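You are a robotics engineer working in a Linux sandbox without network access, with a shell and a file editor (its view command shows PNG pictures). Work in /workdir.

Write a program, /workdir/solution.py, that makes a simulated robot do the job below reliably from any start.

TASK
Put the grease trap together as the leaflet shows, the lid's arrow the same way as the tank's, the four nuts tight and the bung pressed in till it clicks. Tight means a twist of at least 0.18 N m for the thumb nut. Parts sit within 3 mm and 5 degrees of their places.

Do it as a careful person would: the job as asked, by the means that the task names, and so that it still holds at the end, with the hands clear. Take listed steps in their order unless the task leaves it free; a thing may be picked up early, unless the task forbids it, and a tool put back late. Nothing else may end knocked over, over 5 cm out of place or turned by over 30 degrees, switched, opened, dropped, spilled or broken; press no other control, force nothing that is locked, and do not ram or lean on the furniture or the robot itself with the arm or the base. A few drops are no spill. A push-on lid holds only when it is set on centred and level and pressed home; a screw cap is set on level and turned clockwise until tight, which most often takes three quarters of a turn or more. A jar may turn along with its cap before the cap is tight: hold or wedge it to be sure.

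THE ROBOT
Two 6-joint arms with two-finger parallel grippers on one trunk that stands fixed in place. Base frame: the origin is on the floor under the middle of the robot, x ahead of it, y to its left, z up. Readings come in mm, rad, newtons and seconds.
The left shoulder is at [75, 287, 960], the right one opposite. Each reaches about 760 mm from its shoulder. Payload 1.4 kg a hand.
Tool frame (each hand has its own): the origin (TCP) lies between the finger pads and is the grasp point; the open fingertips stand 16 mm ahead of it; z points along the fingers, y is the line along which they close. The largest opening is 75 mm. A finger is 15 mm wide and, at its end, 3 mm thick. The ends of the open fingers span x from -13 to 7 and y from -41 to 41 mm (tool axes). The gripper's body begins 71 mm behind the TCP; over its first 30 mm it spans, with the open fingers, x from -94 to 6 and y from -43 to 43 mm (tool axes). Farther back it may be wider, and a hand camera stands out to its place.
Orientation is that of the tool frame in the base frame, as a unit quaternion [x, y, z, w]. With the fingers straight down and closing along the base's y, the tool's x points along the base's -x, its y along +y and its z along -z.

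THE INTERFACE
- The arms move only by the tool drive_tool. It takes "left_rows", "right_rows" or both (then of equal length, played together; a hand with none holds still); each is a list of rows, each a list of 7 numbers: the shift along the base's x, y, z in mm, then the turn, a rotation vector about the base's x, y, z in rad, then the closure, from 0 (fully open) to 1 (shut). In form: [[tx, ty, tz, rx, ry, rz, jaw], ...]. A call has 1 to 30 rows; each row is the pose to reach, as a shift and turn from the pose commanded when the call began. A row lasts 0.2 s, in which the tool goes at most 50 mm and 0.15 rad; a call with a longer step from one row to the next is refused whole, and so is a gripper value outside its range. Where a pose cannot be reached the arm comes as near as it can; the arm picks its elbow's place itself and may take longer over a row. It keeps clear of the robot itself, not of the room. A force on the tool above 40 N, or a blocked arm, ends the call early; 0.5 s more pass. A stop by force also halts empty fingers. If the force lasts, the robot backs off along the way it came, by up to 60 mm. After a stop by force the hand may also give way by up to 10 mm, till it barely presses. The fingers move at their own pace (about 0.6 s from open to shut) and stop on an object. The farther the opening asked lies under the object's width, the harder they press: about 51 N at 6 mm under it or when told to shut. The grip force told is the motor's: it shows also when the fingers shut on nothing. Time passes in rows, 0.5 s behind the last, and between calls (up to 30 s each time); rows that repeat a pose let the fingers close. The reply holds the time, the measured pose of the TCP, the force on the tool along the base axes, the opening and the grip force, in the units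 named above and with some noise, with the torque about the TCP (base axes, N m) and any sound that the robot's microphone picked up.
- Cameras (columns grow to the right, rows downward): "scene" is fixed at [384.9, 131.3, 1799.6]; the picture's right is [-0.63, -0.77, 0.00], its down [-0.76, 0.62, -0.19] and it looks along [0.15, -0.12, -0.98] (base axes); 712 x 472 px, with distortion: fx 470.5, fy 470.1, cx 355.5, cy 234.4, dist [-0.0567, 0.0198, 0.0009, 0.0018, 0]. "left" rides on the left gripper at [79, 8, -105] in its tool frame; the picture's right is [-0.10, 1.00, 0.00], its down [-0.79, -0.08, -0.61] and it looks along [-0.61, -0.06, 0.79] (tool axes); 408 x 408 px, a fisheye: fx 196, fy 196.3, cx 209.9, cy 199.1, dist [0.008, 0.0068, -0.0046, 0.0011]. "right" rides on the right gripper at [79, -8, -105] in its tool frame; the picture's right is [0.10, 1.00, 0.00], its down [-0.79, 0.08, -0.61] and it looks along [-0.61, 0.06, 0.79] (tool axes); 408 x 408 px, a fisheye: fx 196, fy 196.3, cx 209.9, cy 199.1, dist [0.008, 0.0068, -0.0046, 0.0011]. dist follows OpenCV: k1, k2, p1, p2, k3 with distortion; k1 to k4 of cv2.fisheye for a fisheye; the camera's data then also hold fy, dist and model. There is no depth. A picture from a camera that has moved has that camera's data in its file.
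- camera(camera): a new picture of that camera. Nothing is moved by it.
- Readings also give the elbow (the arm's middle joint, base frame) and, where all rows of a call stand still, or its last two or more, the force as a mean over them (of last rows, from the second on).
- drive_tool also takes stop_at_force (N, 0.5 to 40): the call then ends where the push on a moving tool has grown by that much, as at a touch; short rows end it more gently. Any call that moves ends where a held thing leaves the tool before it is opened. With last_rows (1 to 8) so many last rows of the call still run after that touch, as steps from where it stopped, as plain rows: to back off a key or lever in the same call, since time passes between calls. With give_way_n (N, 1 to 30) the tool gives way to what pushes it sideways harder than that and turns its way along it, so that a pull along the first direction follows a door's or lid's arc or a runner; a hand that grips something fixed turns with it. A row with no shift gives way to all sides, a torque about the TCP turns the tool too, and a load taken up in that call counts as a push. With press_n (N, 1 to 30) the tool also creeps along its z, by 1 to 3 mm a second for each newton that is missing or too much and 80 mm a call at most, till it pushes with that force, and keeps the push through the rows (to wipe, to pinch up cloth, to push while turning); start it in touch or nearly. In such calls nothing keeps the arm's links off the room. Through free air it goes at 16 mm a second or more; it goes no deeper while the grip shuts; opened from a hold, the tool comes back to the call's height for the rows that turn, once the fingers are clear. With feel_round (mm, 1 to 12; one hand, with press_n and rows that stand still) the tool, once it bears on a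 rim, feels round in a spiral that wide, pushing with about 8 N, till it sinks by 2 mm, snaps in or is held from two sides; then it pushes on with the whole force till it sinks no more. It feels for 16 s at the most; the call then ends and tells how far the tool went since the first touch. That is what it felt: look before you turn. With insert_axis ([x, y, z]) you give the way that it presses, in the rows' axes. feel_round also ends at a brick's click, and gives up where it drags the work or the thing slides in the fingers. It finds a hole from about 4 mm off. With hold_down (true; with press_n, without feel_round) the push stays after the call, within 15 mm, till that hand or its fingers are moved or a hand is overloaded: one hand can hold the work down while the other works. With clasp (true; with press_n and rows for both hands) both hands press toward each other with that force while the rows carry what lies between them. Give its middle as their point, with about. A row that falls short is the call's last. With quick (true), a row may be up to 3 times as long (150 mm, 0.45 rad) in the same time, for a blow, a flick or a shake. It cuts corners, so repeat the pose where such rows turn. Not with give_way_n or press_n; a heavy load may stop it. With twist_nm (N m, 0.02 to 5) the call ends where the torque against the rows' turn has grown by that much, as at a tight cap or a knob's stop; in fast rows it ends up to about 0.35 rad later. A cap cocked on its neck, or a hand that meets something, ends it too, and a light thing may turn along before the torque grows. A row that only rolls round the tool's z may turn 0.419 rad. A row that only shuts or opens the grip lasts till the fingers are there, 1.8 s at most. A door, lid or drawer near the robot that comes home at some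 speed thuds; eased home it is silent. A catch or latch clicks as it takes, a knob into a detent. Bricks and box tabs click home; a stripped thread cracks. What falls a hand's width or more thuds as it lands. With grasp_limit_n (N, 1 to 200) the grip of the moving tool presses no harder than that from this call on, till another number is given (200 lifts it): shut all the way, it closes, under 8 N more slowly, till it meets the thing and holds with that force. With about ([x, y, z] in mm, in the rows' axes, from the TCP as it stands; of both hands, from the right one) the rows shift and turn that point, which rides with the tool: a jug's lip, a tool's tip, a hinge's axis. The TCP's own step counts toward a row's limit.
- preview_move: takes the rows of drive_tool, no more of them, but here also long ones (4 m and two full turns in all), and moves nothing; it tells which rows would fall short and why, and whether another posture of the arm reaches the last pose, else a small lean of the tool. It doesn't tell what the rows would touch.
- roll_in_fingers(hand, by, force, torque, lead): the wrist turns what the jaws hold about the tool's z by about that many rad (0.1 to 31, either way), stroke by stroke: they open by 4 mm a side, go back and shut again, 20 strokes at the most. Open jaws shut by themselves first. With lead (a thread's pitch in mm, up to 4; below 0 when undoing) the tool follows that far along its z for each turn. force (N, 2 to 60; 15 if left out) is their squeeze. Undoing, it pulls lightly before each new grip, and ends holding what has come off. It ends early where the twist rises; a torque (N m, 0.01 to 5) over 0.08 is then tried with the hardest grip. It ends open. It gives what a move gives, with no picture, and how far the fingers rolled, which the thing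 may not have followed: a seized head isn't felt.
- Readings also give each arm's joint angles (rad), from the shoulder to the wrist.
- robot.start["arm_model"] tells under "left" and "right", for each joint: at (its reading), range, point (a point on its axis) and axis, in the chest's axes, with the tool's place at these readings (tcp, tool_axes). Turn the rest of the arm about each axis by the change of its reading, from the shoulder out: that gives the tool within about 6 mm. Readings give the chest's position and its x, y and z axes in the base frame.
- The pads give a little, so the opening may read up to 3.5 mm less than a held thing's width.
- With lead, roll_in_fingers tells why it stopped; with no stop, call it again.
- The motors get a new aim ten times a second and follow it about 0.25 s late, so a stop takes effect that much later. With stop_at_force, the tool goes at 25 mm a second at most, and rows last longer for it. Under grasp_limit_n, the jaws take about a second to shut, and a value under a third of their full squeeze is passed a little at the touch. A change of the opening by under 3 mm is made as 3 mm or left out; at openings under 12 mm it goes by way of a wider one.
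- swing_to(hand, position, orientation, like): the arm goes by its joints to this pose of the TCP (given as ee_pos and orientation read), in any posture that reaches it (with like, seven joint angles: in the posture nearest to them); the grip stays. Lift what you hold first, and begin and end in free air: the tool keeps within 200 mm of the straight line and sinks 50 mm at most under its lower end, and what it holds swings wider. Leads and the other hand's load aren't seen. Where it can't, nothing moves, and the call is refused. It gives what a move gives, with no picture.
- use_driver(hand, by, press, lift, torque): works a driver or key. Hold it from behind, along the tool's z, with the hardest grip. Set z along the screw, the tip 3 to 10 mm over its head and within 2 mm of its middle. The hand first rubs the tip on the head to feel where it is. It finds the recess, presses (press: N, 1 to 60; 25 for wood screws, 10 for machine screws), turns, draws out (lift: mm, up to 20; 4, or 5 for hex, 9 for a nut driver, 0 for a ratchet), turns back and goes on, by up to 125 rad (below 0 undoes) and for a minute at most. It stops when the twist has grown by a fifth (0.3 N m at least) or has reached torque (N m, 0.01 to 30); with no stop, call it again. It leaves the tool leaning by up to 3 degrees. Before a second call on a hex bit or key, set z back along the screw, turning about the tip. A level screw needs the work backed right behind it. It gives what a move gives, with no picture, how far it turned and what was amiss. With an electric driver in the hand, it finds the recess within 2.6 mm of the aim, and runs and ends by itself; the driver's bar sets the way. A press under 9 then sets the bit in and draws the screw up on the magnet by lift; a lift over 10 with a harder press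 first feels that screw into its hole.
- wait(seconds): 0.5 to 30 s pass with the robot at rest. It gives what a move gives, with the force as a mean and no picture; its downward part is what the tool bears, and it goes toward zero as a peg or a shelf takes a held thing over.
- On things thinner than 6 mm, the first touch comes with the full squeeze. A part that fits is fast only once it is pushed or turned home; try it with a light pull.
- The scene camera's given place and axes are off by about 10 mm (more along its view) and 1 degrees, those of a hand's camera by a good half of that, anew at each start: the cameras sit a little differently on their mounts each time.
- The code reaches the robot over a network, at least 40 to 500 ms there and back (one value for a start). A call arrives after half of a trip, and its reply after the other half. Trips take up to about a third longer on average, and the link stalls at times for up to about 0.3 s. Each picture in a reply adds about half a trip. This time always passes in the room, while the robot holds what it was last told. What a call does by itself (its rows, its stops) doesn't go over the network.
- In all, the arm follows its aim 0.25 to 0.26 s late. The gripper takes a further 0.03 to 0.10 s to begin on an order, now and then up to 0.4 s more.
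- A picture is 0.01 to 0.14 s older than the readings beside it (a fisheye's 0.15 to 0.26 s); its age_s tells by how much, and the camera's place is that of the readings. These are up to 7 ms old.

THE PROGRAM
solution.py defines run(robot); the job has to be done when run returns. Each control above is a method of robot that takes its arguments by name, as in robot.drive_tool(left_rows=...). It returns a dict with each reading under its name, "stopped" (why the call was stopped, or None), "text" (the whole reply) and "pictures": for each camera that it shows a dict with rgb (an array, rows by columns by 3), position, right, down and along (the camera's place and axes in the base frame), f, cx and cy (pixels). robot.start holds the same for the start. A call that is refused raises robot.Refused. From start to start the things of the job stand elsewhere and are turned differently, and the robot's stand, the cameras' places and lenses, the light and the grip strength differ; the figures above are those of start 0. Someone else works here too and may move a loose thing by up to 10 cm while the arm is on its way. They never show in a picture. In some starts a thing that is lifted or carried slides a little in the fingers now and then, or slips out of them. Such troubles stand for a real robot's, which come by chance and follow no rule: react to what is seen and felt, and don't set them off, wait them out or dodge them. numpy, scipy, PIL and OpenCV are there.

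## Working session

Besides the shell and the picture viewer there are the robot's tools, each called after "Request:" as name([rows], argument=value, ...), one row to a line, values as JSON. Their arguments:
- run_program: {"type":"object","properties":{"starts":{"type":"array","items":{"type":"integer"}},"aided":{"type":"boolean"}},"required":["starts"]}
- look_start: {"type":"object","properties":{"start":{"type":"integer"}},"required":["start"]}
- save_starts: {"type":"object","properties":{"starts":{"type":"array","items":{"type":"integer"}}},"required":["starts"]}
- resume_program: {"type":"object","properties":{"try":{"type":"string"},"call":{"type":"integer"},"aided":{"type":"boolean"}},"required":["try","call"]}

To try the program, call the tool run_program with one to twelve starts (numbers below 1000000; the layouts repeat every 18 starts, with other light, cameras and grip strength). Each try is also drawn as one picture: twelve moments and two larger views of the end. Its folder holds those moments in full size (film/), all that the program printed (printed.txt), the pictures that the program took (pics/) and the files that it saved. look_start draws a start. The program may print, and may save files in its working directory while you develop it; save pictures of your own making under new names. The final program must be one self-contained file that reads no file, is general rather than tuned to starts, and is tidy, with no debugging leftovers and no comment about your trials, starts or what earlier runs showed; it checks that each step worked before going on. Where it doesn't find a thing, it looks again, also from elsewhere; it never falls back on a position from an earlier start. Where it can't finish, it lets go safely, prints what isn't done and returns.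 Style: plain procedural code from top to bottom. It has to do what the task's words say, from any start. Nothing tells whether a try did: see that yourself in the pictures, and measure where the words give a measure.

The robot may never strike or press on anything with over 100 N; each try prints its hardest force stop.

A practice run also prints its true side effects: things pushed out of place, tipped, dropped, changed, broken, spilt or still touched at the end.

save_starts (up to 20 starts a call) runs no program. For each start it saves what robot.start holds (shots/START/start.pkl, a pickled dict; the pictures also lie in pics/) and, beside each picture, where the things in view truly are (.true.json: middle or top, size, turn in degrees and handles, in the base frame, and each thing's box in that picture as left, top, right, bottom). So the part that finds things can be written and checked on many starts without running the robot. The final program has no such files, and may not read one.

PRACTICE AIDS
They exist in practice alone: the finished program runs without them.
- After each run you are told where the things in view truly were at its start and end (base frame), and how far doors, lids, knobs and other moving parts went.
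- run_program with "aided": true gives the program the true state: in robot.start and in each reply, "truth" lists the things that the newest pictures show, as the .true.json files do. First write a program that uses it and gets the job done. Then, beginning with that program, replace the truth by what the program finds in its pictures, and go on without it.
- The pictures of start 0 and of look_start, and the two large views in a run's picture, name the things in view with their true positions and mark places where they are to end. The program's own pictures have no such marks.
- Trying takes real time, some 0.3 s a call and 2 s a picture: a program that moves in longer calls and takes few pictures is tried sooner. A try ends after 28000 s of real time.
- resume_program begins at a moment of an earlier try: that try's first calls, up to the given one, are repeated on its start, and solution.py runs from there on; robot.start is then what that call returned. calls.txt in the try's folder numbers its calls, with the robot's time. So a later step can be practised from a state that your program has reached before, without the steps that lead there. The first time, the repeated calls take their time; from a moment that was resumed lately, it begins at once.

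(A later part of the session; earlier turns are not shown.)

```bash
cd /workdir && cat src/i_steps.py
```

```text
# ---------------------------------------------------------------- bringing the far studs within reach

def drag_tank(k, goal):
    """Pinches stud k and slides that end of the tank till the stud stands at a point."""
    point, scene = np.array([*STUDS[k], STUD_TOP - 4.5]), obstacles()
    options = []
    for hand in HANDS:
        bearing = heading(apply(inverse(where("tank")), shoulder(hand)) - point) + np.pi
        for tilt in range(15, 41, 5):
            grip = grip_at(point, tilt * DEG, bearing)
            ends = (where("tank") @ grip, pose(goal - apply(where("tank"), point)) @ where("tank") @ grip)
            options.append((min(ease(hand, tool, 30, {}, 30) for tool in ends) - .1 * tilt, hand, grip))
    _, hand, grip = max(options, key=lambda option: option[0])
    close_in(hand, "tank", grip, 30, 22)
    set_jaws(hand, 0, HARDEST)
    log("stud", *rd(hand))  #dev
    if not 2 < S.opening[hand] < 9:
        raise Trouble("the stud is not in the fingers")
    grip, force = inverse(where("tank")) @ where(hand), 5
    for _ in range(30):
        at = apply(where("tank"), point)
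        gap = (goal - at) * (1, 1, 0)
        if np.linalg.norm(gap) < 6 or force > 20 or S.opening[hand] < 2:
            break
        tool, before = pose(8 * unit(gap)) @ where("tank") @ grip, apply(where(hand), PAD)
        drive(hand, pressing(hand, [tool] * 2, [force * unit(gap)] * 2, [at] * 2))
        shift, arm = (apply(where(hand), PAD) - before) * (1, 1, 0), np.cross(UP, at - where("tank")[:3, 3])
        slide = np.linalg.solve(np.eye(3) + np.outer(arm, arm) / 100 ** 2, shift)
        guess = pose(where("tank")[:3, 3] + slide, rot_z(arm @ slide / 100 ** 2) @ where("tank")[:3, :3])
        spread = 1 + .3 * np.linalg.norm(shift)
        put("tank", "board", guess, (spread, spread, .5, .005, .005, spread / 120))
        look(hand, *{"tank", "lid"} & {"tank", *riders("tank")}, "board")
        moved = (apply(where("tank"), point) - at) @ unit(gap)
        force += 1.5 if moved < 2 else -1 if moved > 12 else 0
        log("drag", force, shift, moved, gap, *rel("tank", "board"), [truth_of("tank")[k] for k in ("centre", "yaw", "tilt")], *rd(hand))  #dev
    loosen("tank", (1, 1, 0, 0, 0, .5 * DEG))
    let_go(hand, 30, 30)
    watch(hand, "board")
    if np.linalg.norm((goal - apply(where("tank"), point))[:2]) > 12:
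        raise Trouble("the tank does not slide")


def draw_near(k):
    """If no hand can work at far stud k, draws that end of the tank toward the robot."""
    for _ in range(3):
        stud = apply(where("tank"), (*STUDS[k], 0))
        far = min(np.linalg.norm((stud - apply(base_error(hand, S.x), shoulder(hand)))[:2]) for hand in HANDS)
        log("far", k, float(far))  #dev
        if far < 606:
            return
        near = apply(where("tank"), (*STUDS[3 - k], STUD_TOP - 4.5))
        S.drawn_from.setdefault(k, near)
        way = where("tank")[:3, :3] @ unit(np.array([-.3 * np.sign(STUDS[k][0]), -1, 0]))
        drag_tank(3 - k, near + way * ((far - 585) / 1.1 + 4))
    raise Trouble("a far stud stays out of reach")


def push_back(k):
    """Slides the end of the tank that was drawn near back to where it stood."""
    if k in S.drawn_from:
        drag_tank(3 - k, S.drawn_from[k])
        del S.drawn_from[k]


# ---------------------------------------------------------------- the steps of the leaflet

def fit_plate(name):
    """Sets the plate's near corner into its slot, then the far one, and slides it down."""
    def corner_at(y, z, slant):
        return pose((SLOT_X[name], y, z), rot_x(slant * DEG)) @ pose((0, 60.8, 0))

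    goal = pose((SLOT_X[name], 0, TANK_FLOOR))
    styles = [(grip_at((0, y, PLATE_HEIGHT[name] - depth), tilt * DEG, 90 * DEG), .05 * tilt - .15 * y - .4 * depth)
              for tilt in range(16, 77, 4) for y in (0, -15, -30, -42, -50) for depth in (15, 21)]
    hand = take(name, styles, BOTH_WAYS, goal, 105)
    carry(hand, name, corner_at(-57, FLANGE_TOP + 28, 6))
    line_up(hand, name, corner_at(-57, FLANGE_TOP + 6, 6), .8, .012)
    guide(hand, name, [corner_at(-57, RIB_TOP, 6)], 4)
    jiggle(hand, name, corner_at(-57, RIB_TOP - 1, 6), (0, -60, 0), 2, 2, rows=14)
    guide(hand, name, [corner_at(-60, RIB_TOP - 6, 6), corner_at(-65, RIB_TOP - 6, 6), corner_at(-65, RIB_TOP - 8, 3.5)], 4)
    jiggle(hand, name, corner_at(-64, RIB_TOP - 8, 3), (0, 60, 0), 1.5, 2, rows=14)
    guide(hand, name, [corner_at(-63, RIB_TOP - 12, 0), corner_at(-61, RIB_TOP - 25, 0)], 4)
    watch(hand)
    corners = apply(inverse(where("tank") @ goal) @ where(name), [(0, -60, 0), (0, 60, 0)])
    log("in slot", corners.ravel(), *rd(hand))  #dev
    if abs(corners[:, 0]).max() > 3.3 or corners[:, 2].max() > 80:
        raise Trouble(f"the {name} does not enter its slot")
    short = stop_short(name, tool_for(name, goal), obstacles(name))
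    for force in (0, 2, 4, 6):
        poses = line(where(hand), raised(where(hand), short - off(name, goal)[1]), 7)
        drive(hand, pressing(hand, poses, [-force * UP] * len(poses), [apply(tool, PAD) for tool in poses]))
        watch(hand)
        log("down", short, force, np.array(off(name, goal)), *rd(hand))  #dev
        if off(name, goal)[1] < short + 5:
            break
    else:
        raise Trouble(f"the {name} does not slide down its slot")
    leave_thing(hand, name)
    put(name, "tank", where("tank") @ goal, (.5, .7, 3 + short / 3, .5 * DEG, .5 * DEG, .4 * DEG))
    look_down_on(hand, (SLOT_X[name] - 45, -30, 200))
    check_seat(hand, name, goal)


def fit_strainer(name):
    goal = pose((STRAINER_X, 0, TANK_FLOOR), rot_z(90 * DEG))
    styles = [(grip_at((0, 0, 86.5), tilt * DEG), .05 * tilt) for tilt in range(0, 56, 5)]
    hand = take(name, styles, BOTH_WAYS, goal, 105)
    carry(hand, name, raised(goal, 122))
    line_up(hand, name, raised(goal, 104), 1, .015)
    short = stop_short(name, tool_for(name, goal), obstacles(name))
    for height in (65, short):
        guide(hand, name, [raised(goal, height)], 8)
        watch(hand)
        if off(name, goal)[1] > height + 14:
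            raise Trouble("the strainer does not go into the tank")
    for _ in range(3):
        settle(hand, tool_for(name, raised(goal, short)), .6, 2, .012, local_pose(name)[:3, 3])
        watch(hand)
        if off(name, goal)[0] < 1:
            break
    log(short, *rd(hand))  #dev
    leave_thing(hand, name)
    put(name, "tank", where("tank") @ goal, (2, 2, 3, .5 * DEG, .5 * DEG, 1 * DEG))
    look_down_on(hand, (STRAINER_X + 30, -30, 200))
    check_seat(hand, name, goal)


def fit_pipe(name):
    goal = pose((SPIGOT_X, 0, TANK_FLOOR))
    styles = [(grip_at((0, 0, z), tilt * DEG), .05 * tilt + .4 * (z - 60)) for tilt in range(0, 56, 5) for z in (60, 66, 72)]
    hand = take(name, styles, ALL_ROUND, goal, 105)
    carry(hand, name, raised(goal, 120))
    watch(hand)
    guide(hand, name, [raised(goal, 105), raised(goal, 45)], 8)
    line_up(hand, name, raised(goal, 26), .5, .02)
    guide(hand, name, [raised(goal, 12)], 4)
    for k in range(5):
        watch(hand)
        if off(name, goal)[1] < 16.5:
            break
        jiggle(hand, name, raised(goal, 16), (0, 0, 0), 2, 1.5 + .6 * k, rows=20)
    else:
        raise Trouble("the pipe does not go onto its spigot")
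    guide(hand, name, [raised(goal, -3)], 4)
    drive(hand, pressing(hand, [tool_for(name, goal)] * 2, [-4 * UP] * 2, [where(name)[:3, 3]] * 2))
    watch(hand)
    leave_thing(hand, name)
    check_seat(hand, name, goal, level=3.5)


def stud_depths():
    """How far each stud has entered the lid."""
    return STUD_TOP - apply(inverse(where("tank")) @ where("lid"), np.c_[STUDS, np.zeros(4)])[:, 2]


def thread_lid(hand):
    """Works the slanted lid onto one stud, then onto its neighbour, then onto the other two."""
    def slanted(spot, pitch, roll):
        return pose(np.add(spot, STUD_TOP * UP), rot_y(pitch * DEG) @ rot_x(roll * DEG)) @ pose(np.negative(spot))

    stages = [((*STUDS[0], 0), -1.5, -3, 2, 0), ((*STUDS[1], 0), -1.5, -4, 2, .005), ((0, -74, 0), 0, -2.5, 3, .005)]
    place = raised(slanted(*stages[0][:3]), 4)
    move(hand, tool_for("lid", place), 7)
    watch(hand)
    settle(hand, tool_for("lid", place), .8, 2, .012, apply(local_pose("lid"), stages[0][0]))
    failures = [0, 0, 0]
    while max(failures) < 5:
        depth = stud_depths()
        log("depths", depth, *rel("lid"))  #dev
        if depth.min() > 3.5:
            return
        k = 0 if depth[0] < 3 else 1 if depth[1] < 3 else 2
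        spot, pitch, roll, force, turn = stages[k]
        stray = pose(np.r_[RANDOM.normal(0, 1, 2) * min(failures[k], 1), 0])
        jiggle(hand, "lid", stray @ slanted(spot, pitch, roll), spot, force, 2.5 + .4 * failures[k], turn)
        failures[k] += 1
        watch(hand)
    raise Trouble("the lid does not go over the studs")


def fit_lid(name):
    draw_near(0)
    goal = pose((0, 0, FLANGE_TOP))
    styles = [(grip_at((x * np.cos(bearing), 0, 16), tilt * DEG, bearing), .05 * tilt - .2 * x)
              for tilt in range(0, 61, 5) for x in (0, -12, -24) for bearing in BOTH_WAYS]
    hand = take(name, styles, (0,), goal, 30)
    carry(hand, name, pose((0, -65, STUD_TOP + 16)))
    watch(hand)
    move(hand, leaned_into_reach(hand, tool_for(name, pose((0, 0, STUD_TOP + 14)))), 10)
    thread_lid(hand)
    for _ in range(4):
        jiggle(hand, name, goal, (0, 0, 0), 4, 1, rows=10)
        watch(hand)
        log(stud_depths())  #dev
        if stud_depths().min() > 15.5:
            break
    else:
        raise Trouble("the lid does not come down on the tank")
    leave_thing(hand, name)
    check_seat(hand, name, goal, level=3, height=3)


def stroke_range(hand, name):
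    """The tilt and the first and last bearing of the widest clockwise stroke round a nut on its stud."""
    centre, scene = raised(where(name), FLANGE_TOP + LID_THICKNESS - nut_height(name))[:3, 3], obstacles(name)
    bearings = heading(centre - shoulder(hand)) + np.arange(-70, 71, 5) * DEG
    options = [(-999, 0, 0, 0)]
    for tilt in np.arange(10, 46, 5) * DEG:
        first = None
        for bearing in bearings:
            tool = pose(centre) @ grip_at((0, 0, 11.5), tilt, bearing)
            free = min(reach_margin(hand, tool), reach_margin(hand, raised(tool, 20))) > -2 and hand_room(tool, 40, scene) > 2
            first = None if not free else bearing if first is None else first
            if free:
                options.append((bearing - first - .6 * tilt - 6 * max(tilt - 40 * DEG, 0), tilt, bearing, first))
    _, tilt, first, last = max(options)
    log("stroke", tilt / DEG, (first - bearings[14]) / DEG, (last - bearings[14]) / DEG)  #dev
    if first - last < 20 * DEG:
        raise Trouble(f"the {hand} hand has no room to turn the nut")
    return tilt, first, last


def nut_height(name):
    return (inverse(where("tank")) @ where(name))[2, 3]


def twist(hand, name):
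    """The clockwise torque (N m) on the nut, told by how far the wrist's joints trail their commands."""
    share = np.linalg.solve(arm_jacobian(hand, S.q[hand], where(name)[:3, 3] + 12 * UP), (0, 0, 0, 0, 0, -1))
    return (share * trailing(hand) - abs(share) * FRICTION)[3:] @ STIFFNESS[3:]


def screw_down(hand, name):
    """Runs the nut down with light, quick strokes and tightens it with firm, slow ones."""
    def tool_at(bearing):
        return pose(where(name)[:3, 3]) @ grip_at((0, 0, 11.5), tilt, bearing)

    use(hand)
    tilt, first, last = stroke_range(hand, name)
    travel(hand, raised(tool_at(first), 22), 40)
    watch(hand, "lid", name)
    move(hand, tool_at(first), 8)
    turned, firm = 0, False
    while turned < 12 * 2 * np.pi:
        loosen(name, (0, 0, .5, 0, 0, 0))
        if not watch(hand, "lid", name)[name]:
            raise Trouble("the nut is not on its stud")
        settle(hand, tool_at(first), 2, 2, .04, PAD, 2)
        firm = firm or nut_height(name) < FLANGE_TOP + LID_THICKNESS + .4
        end = max(last, first - 90 * DEG) if firm else last
        poses = [tool_at(b) for b in np.linspace(first, end, int((first - end) / (.1 if firm else .29)) + 2)[1:]]
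        commands = pressing(hand, poses, [-2 * UP] * len(poses), [where(name)[:3, 3]] * len(poses))
        drive(hand, [arm_joints(hand, S.aim[hand])[0]] + commands, [1] * (len(poses) + 1),
              quick=True, grasp_limit_n=40 if firm else 10)
        turned += first - end
        torque = twist(hand, name)
        log("turned", turned / 6.283, firm, float(torque), float(nut_height(name)), np.array(miss(hand, tool_at(end))), *rd(hand)[4:])  #dev
        tell(name)  #dev
        if not in_fingers(hand, name):
            raise Trouble("the nut is not in the fingers")
        if firm and torque > .32:
            if nut_height(name) > FLANGE_TOP + LID_THICKNESS + 2.5:
                raise Trouble("the nut binds before it is down")
            return let_go(hand, 40, 30)
        firm = firm or torque > .09 and nut_height(name) < FLANGE_TOP + LID_THICKNESS + 2
        poses = [tool_at(b) for b in np.linspace(end, first, int((first - end) / .33) + 2)]
        drive(hand, [wanted_joints(hand, poses[0])] + commands_along(hand, poses[1:]), [closure(40)] * len(poses), quick=True)
    raise Trouble("the nut does not get tight")


def fit_nut(k):
    """Sets the handiest free nut on stud k, unless one is there already, and screws it tight."""
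    stud = pose((*STUDS[k], STUD_TOP))
    if k < 2:
        draw_near(k)
    if k not in S.nut_on:
        styles = [(grip_above(4, tilt * DEG), .1 * tilt + max(tilt - 40, 0)) for tilt in (0, 10, 20, 25, 30, 35, 40, 45)]
        free = [nut for nut in NUTS if S.parent[nut] in HANDS] or [nut for nut in NUTS if S.parent[nut] == "board"]
        name = max(free, key=lambda nut: len(free) == 1 or choose_grip(nut, styles, ALL_ROUND, raised(stud, -7), 25)[0])
        hand = take(name, styles, ALL_ROUND, raised(stud, -7), 25)
        carry(hand, name, raised(stud, 22))
        line_up(hand, name, raised(stud, 4), .6, .02, "lid")
        for n in range(5):
            jiggle(hand, name, raised(stud, -1), (0, 0, 0), 1.5, 2 + .4 * n, rows=20)
            watch(hand, "lid")
            level, above, _ = off(name, stud)
            log("on stud", float(level), float(above), *rd(hand))  #dev
            if above < -3.5 or level > 5:
                break
        if not -10 < above < -3.5 or level > 3:
            raise Trouble("the nut does not find its stud")
        S.nut_on[k] = hand, name
        leave_thing(hand, name, 22)
        check_seat(hand, name, stud, level=4)
        checkpoint("nut placed %d" % k)  #dev
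    screw_down(*S.nut_on[k])


def fit_bung(name):
    """Works the bung into its hole and presses harder, step by step, till it snaps in."""
    goal = pose((BUNG_HOLE_X, 0, FLANGE_TOP + LID_THICKNESS - 8))
    styles = [(grip_above(12.5, tilt * DEG), .15 * tilt) for tilt in range(0, 41, 5)]
    hand = take(name, styles, ALL_ROUND, goal, 30)
    carry(hand, name, raised(goal, 32))
    line_up(hand, name, raised(goal, 12), .6, .02, "lid")
    for k in range(5):
        jiggle(hand, name, raised(goal, 7), (0, 0, 0), 3.5, 1.5 + .5 * k, rows=20)
        watch(hand, "lid")
        log("in hole", np.array(off(name, goal)), *rd(hand))  #dev
        if off(name, goal)[1] < 6.3:
            break
    else:
        raise Trouble("the bung does not find its hole")
    for force in range(8, 27, 2):
        drive(hand, pressing(hand, [tool_for(name, goal)] * 2, [-force * UP] * 2, [where(name)[:3, 3]] * 2))
        clicked = bool(S.reply.get("heard"))
        watch(hand, "lid")
        log("press", force, np.array(off(name, goal)), *rd(hand))  #dev
        if clicked or off(name, goal)[2] > 6 * DEG:
            break
    if not clicked and off(name, goal)[1] > 2:
        raise Trouble("the bung does not click in")
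    leave_thing(hand, name, 25)
    check_seat(hand, name, goal, level=4)


# ---------------------------------------------------------------- the job

def find_kit(picture):
    """Finds the board; if the arms hide it, they make way and the scene camera looks again."""
    if find_board(picture):
        return
    for hand in HANDS:
        bearing = SIDE[hand] * 1.2
        tool = pose(shoulder(hand) + rot_z(bearing) @ (230, 0, 120), tool_axes(bearing, 0))
        drive(hand, commands_along(hand, line(where(hand), raised(where(hand), 70), 25)))
        drive(hand, commands_along(hand, arc(hand, where(hand), tool, 25)))
        if find_board(snapshot("scene")):
            return
    raise Trouble("the parts board is not to be seen")


def attempt(what, step, argument):
    """Does a step; after trouble it makes things safe and begins the step again."""
    for _ in range(5):
        try:
            step(argument)
            checkpoint("done " + what)  #dev
            return True
        except Trouble as trouble:
            print(f"{what}: {trouble}")
            log("TROUBLE", what, trouble)  #dev
            checkpoint("trouble " + what)  #dev
        try:
            recover()
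        except Trouble as trouble:
            print(f"{what}: {trouble}")
            log("TROUBLE in recover", what, trouble)  #dev
    return False


def finish():
    """Sets down whatever is still held, where it was taken from, and takes the hand away."""
    hand = S.working
    name = held_by(hand)
    if name:
        place = inverse(where("tank")) @ S.source[name]
        travel(hand, leaned_into_reach(hand, tool_for(name, raised(place, 25))))
        move(hand, leaned_into_reach(hand, tool_for(name, raised(place, -2))), 5)
        put(name, "board", where(name))
        let_go(hand, JAWS[name][0], 50)
    park(hand)


def run(robot):
    steps = [("finding the kit", find_kit, begin(robot)), ("bringing the tank within reach", draw_near, 0),
             *[(name, fit_plate, name) for name in SLOT_X],
             ("strainer", fit_strainer, "strainer"), ("pipe", fit_pipe, "pipe"), ("lid", fit_lid, "lid"),
             ("far left nut", fit_nut, 0), ("sliding the tank's left end back", push_back, 0),
             ("far right nut", fit_nut, 1), ("sliding the tank's right end back", push_back, 1),
             ("near right nut", fit_nut, 2), ("near left nut", fit_nut, 3), ("bung", fit_bung, "bung")]
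    steps = steps[resumed_at(robot, steps):]  #dev
    while steps and attempt(*steps[0]):
        steps.pop(0)
    if S.working:
        attempt("clearing the hands", lambda _: finish(), None)
    print("Not done: " + ", ".join(step[0] for step in steps) if steps else "The grease trap is put together.")
```

```bash
cd /workdir && cat src/a_math.py src/b_shapes.py src/c_vision.py
```

```text
"""Assembles the grease trap: screen, baffle, weir, strainer, pipe, lid, four thumb nuts, bung.

Lengths are in mm, angles in rad, poses are 4 x 4 matrices.  Every thing is found by fitting the
edges of its known shape to the pictures.  One Kalman filter holds the poses of the things and the
errors of the arms and cameras, so each picture also makes the next move more exact.
"""
import cv2
import numpy as np
from scipy.ndimage import gaussian_filter1d
from scipy.spatial import ConvexHull
from scipy.spatial.transform import Rotation

DEG = np.pi / 180
UP = np.array([0., 0., 1.])
RANDOM = np.random.default_rng(1)


# ---------------------------------------------------------------- poses

def rot_x(a):
    c, s = np.cos(a), np.sin(a)
    return np.array([[1, 0, 0], [0, c, -s], [0, s, c]])


def rot_y(a):
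    c, s = np.cos(a), np.sin(a)
    return np.array([[c, 0, s], [0, 1, 0], [-s, 0, c]])


def rot_z(a):
    c, s = np.cos(a), np.sin(a)
    return np.array([[c, -s, 0], [s, c, 0], [0, 0, 1]])


def pose(p=(0, 0, 0), R=np.eye(3)):
    M = np.eye(4)
    M[:3, :3], M[:3, 3] = R, p
    return M


def inverse(M):
    return pose(-M[:3, :3].T @ M[:3, 3], M[:3, :3].T)


def apply(M, points):
    return np.asarray(points, float) @ M[:3, :3].T + M[:3, 3]


def nudge(v):
    """The pose that shifts by v[:3] and turns by the rotation vector v[3:]."""
    return pose(v[:3], cv2.Rodrigues(np.array(v[3:6], float))[0])


def turn_vector(R):
    return Rotation.from_matrix(R).as_rotvec()


def between(A, B):
    """The nudge, in the axes of A, that takes A to B."""
    M = inverse(A) @ B
    return np.r_[M[:3, 3], turn_vector(M[:3, :3])]


def unit(v):
    return v / (np.linalg.norm(v, axis=-1, keepdims=True) + 1e-12)


def heading(v):
    return np.arctan2(v[1], v[0])


def wrap(a):
    return (a + np.pi) % (2 * np.pi) - np.pi


# ---------------------------------------------------------------- shapes
# A shape has edge samples, to be found in pictures, and convex solids, which hide and obstruct.
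# Sample columns: point, tangent, normals of both faces, widths of both faces, length, kind, colour.

SHARP, SMOOTH, PRINTED = 0, 1, 2
ANY, RED, ORANGE = (0, 0, 0), (1, -.6, -.4), (.8, 0, -.8)
YELLOW, BLUE, DARK = (.5, .5, -1), (-1, 0, 1), (-.58, -.58, -.58)


def edge(a, b, n1, n2, w1, w2, kind, colour):
    length = np.linalg.norm(b - a)
    count = int(length / 2.03) + 1
    points = a + np.outer((np.arange(count) + .5) / count, b - a)
    rest = np.r_[(b - a) / length, n1, n2, w1, w2, length / count, kind, colour]
    return np.hstack([points, np.tile(rest, (count, 1))])


def rectangle(x0, x1, y0, y1, radius=0):
    corners = []
    for k, (x, y) in enumerate([(x1 - radius, y1 - radius), (x0 + radius, y1 - radius),
                                (x0 + radius, y0 + radius), (x1 - radius, y0 + radius)]):
        for a in (k + np.linspace(0, 1, 6 if radius else 1)) * np.pi / 2:
            corners.append((x + radius * np.cos(a), y + radius * np.sin(a)))
    return np.array(corners)


def circle(radius, x=0, y=0, sides=28):
    a = np.arange(sides) * 2 * np.pi / sides
    return np.c_[x + radius * np.cos(a), y + radius * np.sin(a)]


def outline_edges(outline, z0, z1, colour=ANY, top=True, bottom=True, upright=True, rim=99):
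    """Edges of an upright prism; a clockwise outline is a hole, and z0 == z1 is a printed mark."""
    ring = np.c_[outline, np.zeros(len(outline))]
    along = np.roll(ring, -1, 0) - ring
    size = np.linalg.norm(along, axis=1)
    out = np.cross(unit(along), UP)
    rim = min(rim, np.ptp(outline, axis=0).min())
    parts = []
    for k, a in enumerate(ring):
        b = a + along[k]
        if top:
            kind = PRINTED if z0 == z1 else SHARP
            parts.append(edge(a + z1 * UP, b + z1 * UP, UP, out[k], rim, z1 - z0, kind, colour))
        if bottom and z1 > z0:
            parts.append(edge(a + z0 * UP, b + z0 * UP, -UP, out[k], rim, z1 - z0, SHARP, colour))
        if upright and z1 > z0:
            kind = SMOOTH if out[k] @ out[k - 1] > .8 else SHARP
            parts.append(edge(a + z0 * UP, a + z1 * UP, out[k - 1], out[k], size[k - 1], size[k], kind, colour))
    return np.vstack(parts)


def hull(points):
    planes = ConvexHull(points).equations
    return planes[np.unique(planes.round(4), axis=0, return_index=True)[1]]


def block(outline, z0, z1):
    return hull([(x, y, z) for x, y in outline for z in (z0, z1)])


def shape(edges=(), solids=()):
    return {"edges": np.vstack([np.zeros((0, 19)), *edges]), "solids": list(solids)}


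def prism(outline, z0, z1, colour=ANY, **which):
    return shape([outline_edges(outline, z0, z1, colour, **which)],
                 [block(outline[::2] if len(outline) > 20 else outline, z0, z1)])


def mark(outline, z, colour=ANY):
    return shape([outline_edges(outline, z, z, colour)])


def rim(outline, z0, z1, width=99):
    return shape([outline_edges(outline[::-1], z0, z1, bottom=False, upright=False, rim=width)])


def walls(x0, y0, x1, y1, z0, z1):
    """Four solids that leave the middle, 2 * x0 by 2 * y0, free."""
    return shape(solids=[block(rectangle(*r), z0, z1) for r in
                         [(x0, x1, -y1, y1), (-x1, -x0, -y1, y1), (-x1, x1, y0, y1), (-x1, x1, -y1, -y0)]])


def plate(height, colour=ANY):
    """A thin plate; its corners count several times, as they alone show its height when it is seen edge-on."""
    part = prism(rectangle(-1.5, 1.5, -60.8, 60.8), 0, height, colour)
    edges = part["edges"]
    corners = edges[abs(edges[:, 3]) > .9] * np.r_[0, np.ones(13), 2, np.ones(4)]
    return shape([edges, *[corners] * 3], part["solids"])


def placed(M, part):
    edges, R = part["edges"].copy(), M[:3, :3]
    edges[:, :12] = (edges[:, :12].reshape(-1, 3) @ R.T).reshape(-1, 12)
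    edges[:, :3] += M[:3, 3]
    return shape([edges], [planes @ inverse(M) for planes in part["solids"]])


def joined(*parts):
    return shape([p["edges"] for p in parts], [s for p in parts for s in p["solids"]])


# ---------------------------------------------------------------- edges in pictures

def camera_pose(picture):
    u, _, v = np.linalg.svd(np.column_stack([picture["right"], picture["down"], picture["along"]]))
    return pose(picture["position"], u @ v)


def project(picture, X):
    """Pixels of points given in the camera's frame."""
    k = picture["dist"]
    if picture.get("model") == "fisheye":
        r = np.hypot(X[..., 0], X[..., 1]) + 1e-9
        t = np.arctan2(r, X[..., 2])
        s = t * np.polyval([k[3], k[2], k[1], k[0], 1], t * t) / r
        x, y = X[..., 0] * s, X[..., 1] * s
    else:
        a, b = X[..., 0] / X[..., 2], X[..., 1] / X[..., 2]
        r2 = a * a + b * b
        s = np.polyval([k[4], k[1], k[0], 1], r2)
        x = a * s + 2 * k[2] * a * b + k[3] * (r2 + 2 * a * a)
        y = b * s + k[2] * (r2 + 2 * b * b) + 2 * k[3] * a * b
    return np.stack([picture["cx"] + picture["f"] * x, picture["cy"] + picture["fy"] * y], -1)


def hidden(points, solids, margin):
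    """Which points (camera frame) lie behind one of the solids, grown by the margin."""
    if not solids or not len(points):
        return np.zeros(len(points), bool)
    planes = np.vstack(solids)
    first = np.cumsum([0] + [len(s) for s in solids[:-1]])
    slope = points @ planes[:, :3].T + 1e-9
    t = (margin - planes[:, 3]) / slope
    enter = np.maximum.reduceat(np.where(slope < 0, t, 0), first, axis=1)
    leave = np.minimum.reduceat(np.where(slope > 0, t, 1), first, axis=1)
    return (enter < leave).any(1)


def in_picture(picture, X, uv, border=6):
    height, width = picture["rgb"].shape[:2]
    inside = (uv > border).all(-1) & (uv < (width - border, height - border)).all(-1)
    if picture.get("model") == "fisheye":
        return inside & (np.hypot(uv[..., 0] - picture["cx"], uv[..., 1] - picture["cy"]) < 1.09 * picture["f"])
    return inside & (X[..., 2] > 0)


def visible_samples(picture, part, M, blockers, spacing=3.):
    """The samples of a shape at pose M (camera frame) that should show, about `spacing` pixels apart."""
    seen = placed(M, part)
    e = seen["edges"]
    X, kind = e[:, :3], e[:, 15]
    sight, scale = -unit(X), picture["f"] / np.linalg.norm(X, axis=1)
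    face1, face2 = (sight * e[:, 6:9]).sum(1), (sight * e[:, 9:12]).sum(1)
    contour = np.where(kind == PRINTED, face1 > .08, face1 * face2 < 0)
    crease = (kind == SHARP) & (np.minimum(face1 * e[:, 12], face2 * e[:, 13]) * scale > 2.5)
    uv = project(picture, X)
    step = (project(picture, X + .1 * e[:, 3:6]) - uv) * 10
    pixels = np.linalg.norm(step, axis=1) * e[:, 14]
    ids = np.flatnonzero((contour | crease) & in_picture(picture, X, uv))
    ids = ids[np.diff(np.floor(np.cumsum(pixels[ids]) / spacing), prepend=0) > 0]
    ids = ids[~hidden(X[ids], seen["solids"], -.25)]
    ids = ids[~hidden(X[ids], blockers, 0)]
    normal = unit(step[ids]) @ [[0, 1], [-1, 0]]
    outward = np.where(kind[ids, None] == PRINTED, 0, e[ids, 6:9]) + e[ids, 9:12]
    normal *= np.sign(((project(picture, X[ids] + .1 * outward) - uv[ids]) * normal).sum(1) + 1e-12)[:, None]
    jacobian = np.stack([((project(picture, apply(M @ nudge(d), part["edges"][ids, :3])) - uv[ids]) * normal).sum(1)
                         for d in np.eye(6) * 1e-4], 1) * 1e4
    return {"ids": ids, "uv": uv[ids], "normal": normal, "jacobian": jacobian,
            "colour": e[ids, 16:19] * contour[ids, None], "weight": np.where(contour[ids], 1, .6)}


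def edge_peaks(picture, samples, reach):
    """Offsets (pixels) and strengths of the edges that cross each sample's normal."""
    if "float" not in picture:
        picture["float"] = picture["rgb"].astype(np.float32)
    r = np.arange(-reach - 3, reach + 3.01, .5)
    normal = samples["normal"][:, None]
    line = samples["uv"][:, None] + r[:, None] * normal
    profile = 0
    for k in (-1.6, -.55, .55, 1.6):
        at = (line + k * normal @ [[0, 1], [-1, 0]]).astype(np.float32)
        profile = profile + cv2.remap(picture["float"], at, None, cv2.INTER_LINEAR, borderMode=cv2.BORDER_REPLICATE) / 4
    slope = gaussian_filter1d(profile, 1.3, axis=1, order=1) * 2
    signed = np.maximum(-(slope * samples["colour"][:, None]).sum(2), 0)
    e = np.where(samples["colour"].any(1)[:, None], signed, np.linalg.norm(slope, axis=2))
    before, here, after = e[:, 5:-7], e[:, 6:-6], e[:, 7:-5]
    peak = (here > before) & (here >= after)
    offset = r[6:-6] + np.where(peak, .25 * (after - before) / (2 * here - before - after + 1e-6), 0)
    strongest = cv2.dilate(e, np.ones((1, 17), np.uint8))[:, 6:-6]
    strength = peak * here ** 2 / (here ** 2 + 5. ** 2) * np.sqrt(here / (strongest + 1e-6))
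    order = np.argsort(-strength, axis=1)[:, :3 + reach // 2]
    return np.take_along_axis(offset, order, 1), np.take_along_axis(strength, order, 1)


def edge_odds(offset, strength, shift, blur, reach):
    """How much likelier than clutter each peak is for a sample that lies `shift` along its normal."""
    clutter = (strength.sum(-1, keepdims=True) + 1) / (2 * reach + 6)
    return strength * np.exp(-.5 * ((offset - shift) / blur) ** 2) / (2.5 * blur * clutter)


def search_edges(picture, samples, mean, cov):
    """Tries many nudges around the expected one and gives the best few that differ."""
    J = samples["jacobian"]
    spread = np.sqrt(np.quantile(((J @ cov) * J).sum(1), .97))
    reach = int(np.clip(3.5 * spread + 3, 5, 60))
    offset, strength = edge_peaks(picture, samples, reach)
    grid = np.arange(-reach, reach + .01, .5)
    prior, metric, worth = np.linalg.inv(cov), J.T @ J / len(J), min(.3, 60 / len(J))
    tries = mean + np.vstack([np.zeros(6), RANDOM.multivariate_normal(np.zeros(6), 1.5 * cov, 3000)])
    blur = max(spread / 4, 1.2)
    for level in range(12):
        odds = edge_odds(offset[:, None], strength[:, None], grid[None, :, None], blur, reach).sum(2)
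        table = np.pad(np.log(.4 + odds) * samples["weight"][:, None], ((0, 0), (1, 1)), constant_values=-.5)
        cells = np.clip(np.rint(2 * (tries @ J.T + reach)).astype(int) + 1, 0, len(grid) + 1)
        score = worth * table[np.arange(len(J)), cells].sum(1) - .5 * (((tries - mean) @ prior) * (tries - mean)).sum(1)
        order, best = np.argsort(-score)[:600], []
        while len(order) and len(best) < 12:
            best.append(tries[order[0]])
            apart = tries[order] - best[-1]
            order = order[((apart @ metric) * apart).sum(1) > (1.2 * blur) ** 2]
        if blur <= 1.2 and level >= 2:
            break
        local = np.linalg.inv(prior + metric / (.6 * blur) ** 2)
        steps = RANDOM.multivariate_normal(np.zeros(6), local, 120) * np.linspace(0, 1.3, 120)[:, None]
        tries = (np.array(best)[:, None] + steps).reshape(-1, 6)
        blur = max(blur * .75, 1.2)
    return best[:4]


def refine_edges(picture, part, expected, M, prior, blockers):
    """Settles the pose M on the nearest edges; None if too little of the shape shows."""
    for blurs in ((1.6, 1.3, 1.1, 1.), (.9, .8, .7, .7, .7)):
        samples = visible_samples(picture, part, M, blockers)
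        J, step = samples["jacobian"], np.zeros(6)
        if len(J) < 8:
            return None
        offset, strength = edge_peaks(picture, samples, 5)
        worth, away = min(.3, 60 / len(J)), between(expected, M)
        for blur in blurs:
            odds = edge_odds(offset, strength, (J @ step)[:, None], blur, 5)
            match = odds.sum(1) / (.4 + odds.sum(1))
            target = (odds * offset).sum(1) / (odds.sum(1) + 1e-9)
            weight = match * samples["weight"] * worth / .5 ** 2
            information = (J.T * weight) @ J
            pull = (J.T * weight) @ target
            step = np.linalg.solve(information + prior, pull - prior @ away)
        M = M @ nudge(step)
    away = between(expected, M)
    return {"pose": M, "information": information, "pull": pull - information @ step, "count": len(J),
            "match": np.average(match, weights=samples["weight"]), "samples": samples,
            "residual": target - J @ step, "matches": match,
            "score": worth * np.log(.4 + odds.sum(1)) @ samples["weight"] - .5 * away @ prior @ away}


def fit_shape(picture, part, expected, cov, blockers):
    """Finds a shape near its expected pose (camera frame); cov is that of a nudge in its own axes."""
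    samples = visible_samples(picture, part, expected, blockers, 4.)
    if len(samples["ids"]) < 8:
        return None
    prior = np.linalg.inv(cov)
    fits = [refine_edges(picture, part, expected, expected @ nudge(v), prior, blockers)
            for v in search_edges(picture, samples, np.zeros(6), cov)]
    return max(filter(None, fits), key=lambda fit: fit["score"], default=None)
```

```bash
cd /workdir && cat src/d_things.py src/e_filter.py
```

```text
# ---------------------------------------------------------------- the things of the job
# Each frame has its origin in the middle of the thing's underside; the arrows of tank and lid are +x.

FLANGE_TOP, STUD_TOP, RIB_TOP, TANK_FLOOR, SPIGOT_TOP, LID_THICKNESS = 114, 132, 109, 18, 38, 6
STUDS = [(-108, 74), (108, 74), (108, -74), (-108, -74)]
SLOT_X = {"screen": -35, "baffle": 10, "weir": 55}
PLATE_HEIGHT = {"screen": 90, "baffle": 92, "weir": 72}
RACK_X = {"screen": 290, "baffle": 190, "weir": 240}
STRAINER_X, SPIGOT_X, BUNG_HOLE_X = -73, 84, 80
NUTS = ["nut 1", "nut 2", "nut 3", "nut 4"]
FACING_FRONT = rot_x(90 * DEG)
LID_LABEL = mark(rectangle(-60.2, 60.2, -60.2, -29.9), LID_THICKNESS, YELLOW)

SHAPES = {
    "board": joined(mark(rectangle(-359.5, 359.5, -139.3, 139.3, 8), 0),
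                    shape(solids=[block(rectangle(-360, 360, -140, 140), -12, 0)]),
                    shape(solids=[block(rectangle(x - 8, x + 8, 4, 128), 0, 17) for x in RACK_X.values()])),
    "tank": joined(
        mark(rectangle(-122, 122, -86, 86, 8), FLANGE_TOP),
        rim(rectangle(-107, 107, -62, 62), TANK_FLOOR, FLANGE_TOP, 15),
        walls(107, 62, 122, 86, FLANGE_TOP - 3, FLANGE_TOP),
        walls(107, 62, 109.5, 64.5, 14, FLANGE_TOP - 2),
        shape([outline_edges(rectangle(-109.5, 109.5, -64.5, 64.5), 14, FLANGE_TOP - 3, top=False)],
              [block(rectangle(-108, 108, -63, 63), 14, TANK_FLOOR)]),
        placed(pose((0, -64.5, 0), FACING_FRONT), mark(rectangle(-60, 60, 58, 88), 0, YELLOW)),
        placed(pose((0, 0, 84), rot_y(-90 * DEG)), prism(circle(19.8), 109.5, 132)),
        placed(pose((0, 0, 60), rot_y(90 * DEG)), prism(circle(16), 109.5, 132, DARK)),
        shape(solids=[block(rectangle(x - 5, x + 5, y - 5, y + 5), TANK_FLOOR, RIB_TOP)
                      for x in SLOT_X.values() for y in (-57, 57)]),
        prism(circle(10.3, SPIGOT_X), TANK_FLOOR, SPIGOT_TOP, bottom=False),
        *[prism(circle(2.9, x, y, 16), FLANGE_TOP, STUD_TOP) for x, y in STUDS]),
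    "screen": plate(PLATE_HEIGHT["screen"]),
    "baffle": plate(PLATE_HEIGHT["baffle"], BLUE),
    "weir": plate(PLATE_HEIGHT["weir"], YELLOW),
    "strainer": joined(shape([outline_edges(rectangle(-57.6, 57.6, -28.6, 28.6), 0, 78, rim=2.5)]),
                       rim(rectangle(-55.2, 55.2, -26, 26), 0, 78, 2.5),
                       shape(solids=[block(rectangle(-57.6, 57.6, -28.6, 28.6), 0, 78)]),
                       prism(rectangle(-5.8, 5.8, -25.5, 25.5), 78, 91.5, bottom=False)),
    "pipe": joined(prism(circle(13.9), 0, 80), rim(circle(10.9), 0, 80, 3)),
    "lid": joined(prism(rectangle(-121.8, 121.8, -85.8, 85.8, 8), 0, LID_THICKNESS),
                  prism(rectangle(-38.5, 38.5, -7.3, 7.3), LID_THICKNESS, 31.6),
                  LID_LABEL,
                  rim(circle(11.3, BUNG_HOLE_X), 0, LID_THICKNESS),
                  *[rim(circle(3.5, x, y, 12), 0, LID_THICKNESS) for x, y in STUDS]),
    "bung": joined(prism(circle(14.7), 8, 10.6, ORANGE), prism(circle(8.8), 10.6, 24),
                   shape(solids=[block(circle(11, sides=12), 0, 8)])),
    **{nut: joined(prism(circle(13.35), 6, 18, RED), mark(circle(2.9, sides=12), 18, DARK),
                   shape(solids=[block(circle(7, sides=12), 0, 6)])) for nut in NUTS},
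}

# Where the parts board keeps each part.  This only tells where to look first.
BOARD_PLACE = {"tank": pose((0, 42, 0)), "strainer": pose((215, -75, 0)), "pipe": pose((325, -75, 0)),
               "lid": pose((-262, 0, 0), rot_z(90 * DEG)), "bung": pose((115, -105, 0)),
               **{name: pose((x, 66, 0)) for name, x in RACK_X.items()},
               **{nut: pose((-125 + 60 * k, -105, 0)) for k, nut in enumerate(NUTS)}}
WEIGHT = {"screen": 1.1, "baffle": .8, "weir": .8, "strainer": 1., "pipe": .3, "lid": 3., "bung": .1,
          **{nut: .1 for nut in NUTS}}  # newtons


# ---------------------------------------------------------------- the arms

HANDS = ("left", "right")
SIDE = {"left": 1, "right": -1}
JOINT_LOW = np.array([-2.583, -1.535, .035, -1.535, .035, -2.059])
JOINT_HIGH = np.array([3.019, 2.059, 3.054, 1.535, 3.106, 2.059])
STIFFNESS = np.array([80, 80, 80, 10, 10, 10.])  # N m per rad
FRICTION = np.array([5, 15, 14, 9, 8, 8.]) / 1000  # how far a joint trails its command
UPPER_ARM, FOREARM, ELBOW_KINK = 264, np.hypot(245, 60), np.arctan2(60, 245)
FLIP = np.diag([-1., 1, -1])
FULL_OPENING = 75
# A finger, from tip to root: z, outer face, and z, x, y of its slanted far edge; y counts from the pad.
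FINGER = np.array([(14.8, 3., 14.8, -2.3, -.4), (6.8, 4.2, 6.8, -11.7, -.1), (-1.2, 5.5, -1.2, -19.7, .3),
                   (-13.2, 7.8, -11.2, -27.8, .7), (-25.2, 12.7, -21.2, -35.9, 1.1),
                   (-37.2, 17.5, -31.2, -44.2, 1.5), (-49.2, 22.2, -41.2, -52.9, 2.)])
FINGER_FRONT = 7.4


def shoulder(hand):
    return np.array([60, 300 * SIDE[hand], 960.])


def arm_chain(hand, q):
    """The tool's pose, and a point on and the direction of each joint's axis."""
    s = SIDE[hand]
    R0 = rot_z(-s * q[0])
    R1 = R0 @ rot_y(q[1])
    R2 = R1 @ rot_y(q[2] - np.pi / 2)
    R3 = R2 @ rot_y(q[3] - np.pi / 2)
    R4 = R3 @ rot_x(s * (q[4] - np.pi / 2))
    R5 = R4 @ rot_z(s * q[5])
    points = np.cumsum([shoulder(hand), R0 @ (20, 0, 0), R1 @ (0, 0, UPPER_ARM), R2 @ (245, 0, 60),
                        R3 @ (0, 0, -74), np.zeros(3)], axis=0)
    axes = np.array([-s * UP, R0[:, 1], R0[:, 1], R0[:, 1], s * R3[:, 0], s * R4[:, 2]])
    return pose(points[5] + R5 @ (-44, 0, -166.3), R5 @ FLIP), points, axes


def arm_jacobian(hand, q, point=None):
    """Shift of a point (the TCP if none) and turn of the tool for each joint's turn, in base axes."""
    tool, points, axes = arm_chain(hand, q)
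    return np.hstack([np.cross(axes, (tool[:3, 3] if point is None else point) - points), axes]).T


def arm_joints(hand, tool, least_bend=0.):
    """The joint angles for a tool pose, and how far the arm must stretch (516 at the most)."""
    s = SIDE[hand]
    wrist = apply(tool, (-44, 0, -166.3)) - shoulder(hand)
    bearing = heading(wrist)
    M = rot_z(-bearing) @ tool[:3, :3] @ FLIP
    pitch = np.arctan2(M[0, 2], M[2, 2])
    x, z = np.hypot(wrist[0], wrist[1]) - 20 + 74 * np.sin(pitch), wrist[2] + 74 * np.cos(pitch)
    stretch = np.hypot(x, z)
    cosine = (stretch ** 2 - UPPER_ARM ** 2 - FOREARM ** 2) / (2 * UPPER_ARM * FOREARM)
    bend = np.arccos(np.clip(cosine, -1, np.cos(least_bend)))
    lift = np.arctan2(x, z) - np.arctan2(FOREARM * np.sin(bend), UPPER_ARM + FOREARM * np.cos(bend))
    return np.array([-s * bearing, lift, bend + ELBOW_KINK, pitch + np.pi - lift - bend - ELBOW_KINK,
                     np.pi / 2 - s * np.arcsin(np.clip(M[1, 2], -1, 1)), s * np.arctan2(M[1, 0], M[1, 1])]), stretch


def own_weight_torque(hand, q):
    tool, points, axes = arm_chain(hand, q)
    middles = np.vstack([points[0], (points[1:4] + points[2:5]) / 2, points[5], apply(tool, (-44, 0, -90))])
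    weights = np.array([0, 14.4, 9.8, 4.6, 3.9, 7.8]) / 1000
    levers = np.triu(np.ones((6, 6))) * weights @ middles - points * np.cumsum(weights[::-1])[::-1, None]
    return (np.cross(levers, -UP) * axes).sum(1)


def tool_axes(bearing, tilt):
    """Fingers tilted from straight down toward the bearing, closing level, with the camera behind."""
    return rot_z(bearing) @ rot_y(-tilt) @ FLIP


def finger_outline(opening):
    """The fingers' edges as the hand's camera sees them."""
    edges, front = [], np.array([1., 0, 0])
    for s in (1, -1):
        out = np.array([0, s, 0.])
        outer = np.c_[np.full(7, FINGER_FRONT), s * (opening / 2 + FINGER[:, 1]), FINGER[:, 0]]
        far = np.c_[FINGER[:, 3], s * (opening / 2 + FINGER[:, 4]), FINGER[:, 2]]
        tip = np.array([FINGER_FRONT, far[0, 1], far[0, 2]])
        edges += [edge(a, b, front, out, 9, 9, PRINTED, ANY) for a, b in zip([tip, *outer], outer)]
        edges += [edge(a, b, -out, -front, 9, 9, PRINTED, ANY) for a, b in zip([tip, *far[:-2]], far)]
    return shape(edges)


def gripper_solids(opening):
    """What hides things from the hand's own camera, a little grown."""
    solids = [block(rectangle(-100, 11, -50, 50), -200, -62), block(rectangle(-100, 11, -62, 62), -75, -56)]
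    sections = [(17, 4.5, -4), (-13, 9.5, -32), (-56, 27, -72)]
    for s in (1, -1):
        for pair in zip(sections, sections[1:]):
            solids.append(hull([(x, s * (opening / 2 + y), z) for z, thick, far in pair
                                for x in (far, 9) for y in (-1, thick)]))
    return solids


def spread_points(corners, step):
    """Points about `step` apart on all lines between the given corners."""
    corners = np.array(corners, float)
    return np.vstack([np.linspace(a, b, int(np.linalg.norm(b - a) / step) + 2)
                      for k, a in enumerate(corners) for b in corners[:k]])


def finger_points():
    points = []
    for z in np.r_[16:-30:-3.5, -30:-72:-7]:
        far = np.interp(-z, np.r_[-FINGER[:, 2], 62], np.r_[FINGER[:, 3], -90])
        thick = np.interp(-z, -FINGER[:, 0], FINGER[:, 1])
        points += [(x, y, z) for x in np.linspace(far, FINGER_FRONT, 5) for y in (0, thick)]
    return np.array(points)


def body_points():
    """Points on the gripper's body, its motors, the camera and the camera's rod."""
    ring = circle(1, sides=10)
    camera = [(90 + 16 * np.cos(a), y, -127 + 16 * np.sin(a)) for a in np.arange(4) * 90 * DEG for y in (-20, -7, 7, 20)]
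    return np.vstack([spread_points([(x, y, z) for x in (-94, 6) for y in (-43, 43)], 9) for z in (-71, -101)]
                     + [np.c_[ring * r + (-44, 0), np.full(10, z)] for r, z in ((31, -125), (40, -150), (45, -185))]
                     + [camera, np.linspace((-15, 0, -126), (75, 0, -126), 12)])


FINGER_POINTS, BODY_POINTS = finger_points(), body_points()


# ---------------------------------------------------------------- what is known, and how well

class S:
    """The state of the run."""


ARM_SIGMA = {"base": np.array([13, 13, 10, .015, .015, .015]), "offset": np.full(6, .05), "gain": np.full(6, .008),
             "sag": np.array([.01, 3, 4, 8, 8, .01]) / 1000, "backlash": np.full(6, .0015),
             "play": np.array([1, 1, 1.3, 2, 2.5, 2.5]) / 1000, "tool": np.array([1, 1, 2, .008, .008, .001]),
             "mount": np.array([4, 4, 6.5, .008, .008, .008])}
MIDDLE_JOINTS = np.array([0, .6, 1.3, .7, 1.57, 0])
SLOTS = {key: slice(6 * k, 6 * k + 6) for k, key in enumerate(
    [(hand, what) for hand in HANDS for what in ARM_SIGMA] + ["scene", *SHAPES])}
ON_SUPPORT = (2, 2, .3, .2 * DEG, .2 * DEG, 1 * DEG)


class Trouble(Exception):
    """A step did not work; the text says what went wrong."""


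def reset_slot(key, sigma):
    k = SLOTS[key]
    S.x[k], S.cov[k, :], S.cov[:, k] = 0, 0, 0
    S.cov[k, k] = np.diag(np.square(sigma))


def take_reply(reply):
    """Notes the readings; the play of a joint that has moved is less well known."""
    S.reply = reply
    for hand in HANDS:
        read = pose(reply[hand + "_ee_pos"], Rotation.from_quat(reply[hand + "_orientation"]).as_matrix())
        q = np.array(reply[hand + "_joint angles"])[[0, 1, 3, 4, 5, 6]]
        tool = arm_chain(hand, q)[0]
        trust = np.array([8, 8, 8, 1200, 1200, 1200.])
        gap = np.r_[read[:3, 3] - tool[:3, 3], turn_vector(read[:3, :3] @ tool[:3, :3].T)] * trust
        J = arm_jacobian(hand, q) * trust[:, None]
        q = q + np.linalg.solve(J.T @ J + 1000. ** 2 * np.eye(6), J.T @ gap)
        k, keep = SLOTS[hand, "play"], np.exp(-np.maximum(abs(q - S.q.get(hand, q)) - .001, 0) / .1)
        S.x[k] *= keep
        S.cov[k, :] *= keep[:, None]
        S.cov[:, k] *= keep
        S.cov[k, k] += np.diag((1 - keep ** 2) * ARM_SIGMA["play"] ** 2)
        S.q[hand], S.opening[hand] = q, reply[hand + "_opening"]
        S.read[hand] = read
        S.aim.setdefault(hand, read)
        S.way[hand] = np.tanh(trailing(hand) / .003)


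def held_by(hand):
    return next((name for name, parent in S.parent.items() if parent == hand), None)


def load_torque(hand, q):
    """Joint torques (N m) from the weight of what the hand carries."""
    name = held_by(hand)
    if name is None:
        return np.zeros(6)
    middle = apply(arm_chain(hand, q)[0], local_pose(name)[:3, 3])
    return -WEIGHT[name] / 1000 * arm_jacobian(hand, q, middle)[2]


def trailing(hand):
    """How far each joint trails its command, beyond what the load explains."""
    return arm_joints(hand, S.aim[hand])[0] - S.q[hand] + load_torque(hand, S.q[hand]) / STIFFNESS


def joint_error(hand, q, x, way):
    """How far the true joint angles lie from the readings q, each joint having come its way (-1 to 1)."""
    offset, gain, sag, backlash, play = (x[SLOTS[hand, k]] for k in ("offset", "gain", "sag", "backlash", "play"))
    torque = own_weight_torque(hand, q) + load_torque(hand, q)
    return offset + gain * (q - MIDDLE_JOINTS) + sag * torque + backlash * way + play


def base_error(hand, x):
    return pose(shoulder(hand)) @ nudge(x[SLOTS[hand, "base"]]) @ pose(-shoulder(hand))


def true_joints(hand, tool):
    """The true joint angles and the arm's stretch for a true pose of the tool."""
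    tool = inverse(base_error(hand, S.x)) @ tool @ inverse(nudge(S.x[SLOTS[hand, "tool"]]))
    return arm_joints(hand, tool, .26)


def local_pose(name, x=None):
    return S.base[name] @ nudge((S.x if x is None else x)[SLOTS[name]])


def where(name, x=None):
    """The true pose, in the base frame, of a thing or of a hand's tool."""
    x = S.x if x is None else x
    if name in HANDS:
        q = S.q[name] + joint_error(name, S.q[name], x, S.way[name])
        return base_error(name, x) @ arm_chain(name, q)[0] @ nudge(x[SLOTS[name, "tool"]])
    parent = S.parent[name]
    return local_pose(name, x) if parent is None else where(parent, x) @ local_pose(name, x)


def camera_at(camera, x=None):
    x = S.x if x is None else x
    if camera == "scene":
        return S.base["scene"] @ nudge(x[SLOTS["scene"]])
    return where(camera, x) @ S.base[camera] @ nudge(x[SLOTS[camera, "mount"]])


def put(name, parent, world_pose, sigma=ON_SUPPORT):
    """Notes that a thing now stands on, or is held by, the parent."""
    base = world_pose if parent is None else inverse(where(parent)) @ world_pose
    S.parent[name], S.base[name] = parent, base
    reset_slot(name, sigma)


def loosen(name, sigma, frame=np.eye(4)):
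    """Allows that a thing has shifted since it was last seen; sigma is meant in the given frame of the thing."""
    R = frame[:3, :3]
    A = np.block([[R, np.cross(frame[:3, 3], R.T).T], [np.zeros((3, 3)), R]]) * sigma
    S.cov[SLOTS[name], SLOTS[name]] += A @ A.T


def linearise(camera, name, x):
    """The pose of a thing in a camera's frame, and how it changes with the state."""
    keys, link = ["scene"] if camera == "scene" else [(camera, what) for what in ARM_SIGMA], name
    while link is not None:
        keys += [(link, what) for what in ARM_SIGMA] if link in HANDS else [link]
        link = S.parent.get(link)
    seen = inverse(camera_at(camera, x)) @ where(name, x)
    H = np.zeros((6, len(x)))
    for i in {i for key in keys for i in range(SLOTS[key].start, SLOTS[key].stop)}:
        shifted = x.copy()
        shifted[i] += 1e-5
        H[:, i] = between(seen, inverse(camera_at(camera, shifted)) @ where(name, shifted)) / 1e-5
    return seen, H


def absorb(camera, name, fit, seen, H):
    """Kalman update by one fit, which is never trusted beyond a small floor."""
    floor = np.diag(np.square([.25, .25, .25, .002, .002, .002]))
    soften = np.linalg.inv(np.eye(6) + fit["information"] @ floor)
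    information, pull = soften @ fit["information"], soften @ fit["pull"]
    x = S.x
    for again in (True, False):
        gain = S.cov @ H.T @ np.linalg.inv(np.eye(6) + information @ H @ S.cov @ H.T)
        away = between(seen, fit["pose"])
        x = S.x + gain @ (information @ (away + H @ (x - S.x)) + pull)
        if not again or np.linalg.norm(away[3:]) < .02:
            break
        seen, H = linearise(camera, name, x)
    S.x, S.cov = x, S.cov - gain @ information @ H @ S.cov
    S.cov = (S.cov + S.cov.T) / 2


# ---------------------------------------------------------------- looking

def snapshot(camera):
    """A picture; if a hand's camera has crept on since the last readings, another one after a pause."""
    for _ in range(3):
        picture = {**S.robot.camera(camera=camera)["pictures"][camera], "camera": camera}
        if camera == "scene":
            break
        mount = inverse(S.read[camera]) @ camera_pose(picture)
        crept = np.linalg.norm(between(S.mount[camera], mount) * (1, 1, 1, 200, 200, 200))
        S.mount[camera] = S.mount[camera] @ nudge(between(S.mount[camera], mount) * (.3 if crept < 2.5 else .05))
        if crept < 1.6:
            break
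        log("crept", float(crept))  #dev
        take_reply(S.robot.wait(seconds=.5))
    return picture


def blockers(camera, skip):
    """The solids, in the camera's frame, of the hand and of all things but the skipped ones."""
    eye = camera_at(camera)
    solids = [planes @ inverse(where(name)) @ eye for name in S.parent if name not in skip
              for planes in SHAPES[name]["solids"]]
    if camera in HANDS and camera not in skip:
        solids += [planes @ inverse(where(camera)) @ eye for planes in gripper_solids(S.opening[camera])]
    return solids


def try_fit(picture, name, part=None, skip=()):
    """Fits a thing where it is expected, without yet believing the result."""
    camera = picture["camera"]
    seen, H = linearise(camera, name, S.x)
    cov = H @ S.cov @ H.T + np.diag(np.square([.3, .3, .3, .002, .002, .002]))
    fit = fit_shape(picture, part or SHAPES[name], seen, cov, blockers(camera, (name, *skip)))
    return fit, seen, H


def see(picture, name, part=None, skip=(), least=.55):
    """Updates the state from a thing in a picture.  True if it is there, None if it could not show."""
    fit, seen, H = try_fit(picture, name, part, skip)
    if fit is None:
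        return None
    if fit["match"] < least:
        return False
    absorb(picture["camera"], name, fit, seen, H)
    return True


def see_fingers(picture):
    hand = picture["camera"]
    return see(picture, hand, finger_outline(S.opening[hand]), skip=SHAPES)


def look(hand, *names):
    """Takes a picture with a hand's camera and fits the named things; tells which were found."""
    picture = snapshot(hand)
    found = {name: see(picture, name) for name in names}
    if held_by(hand) is None and S.opening[hand] > 35 and S.finger_looks[hand] < 6:
        S.finger_looks[hand] += bool(see_fingers(picture))
    S.picture = picture
    return found
```

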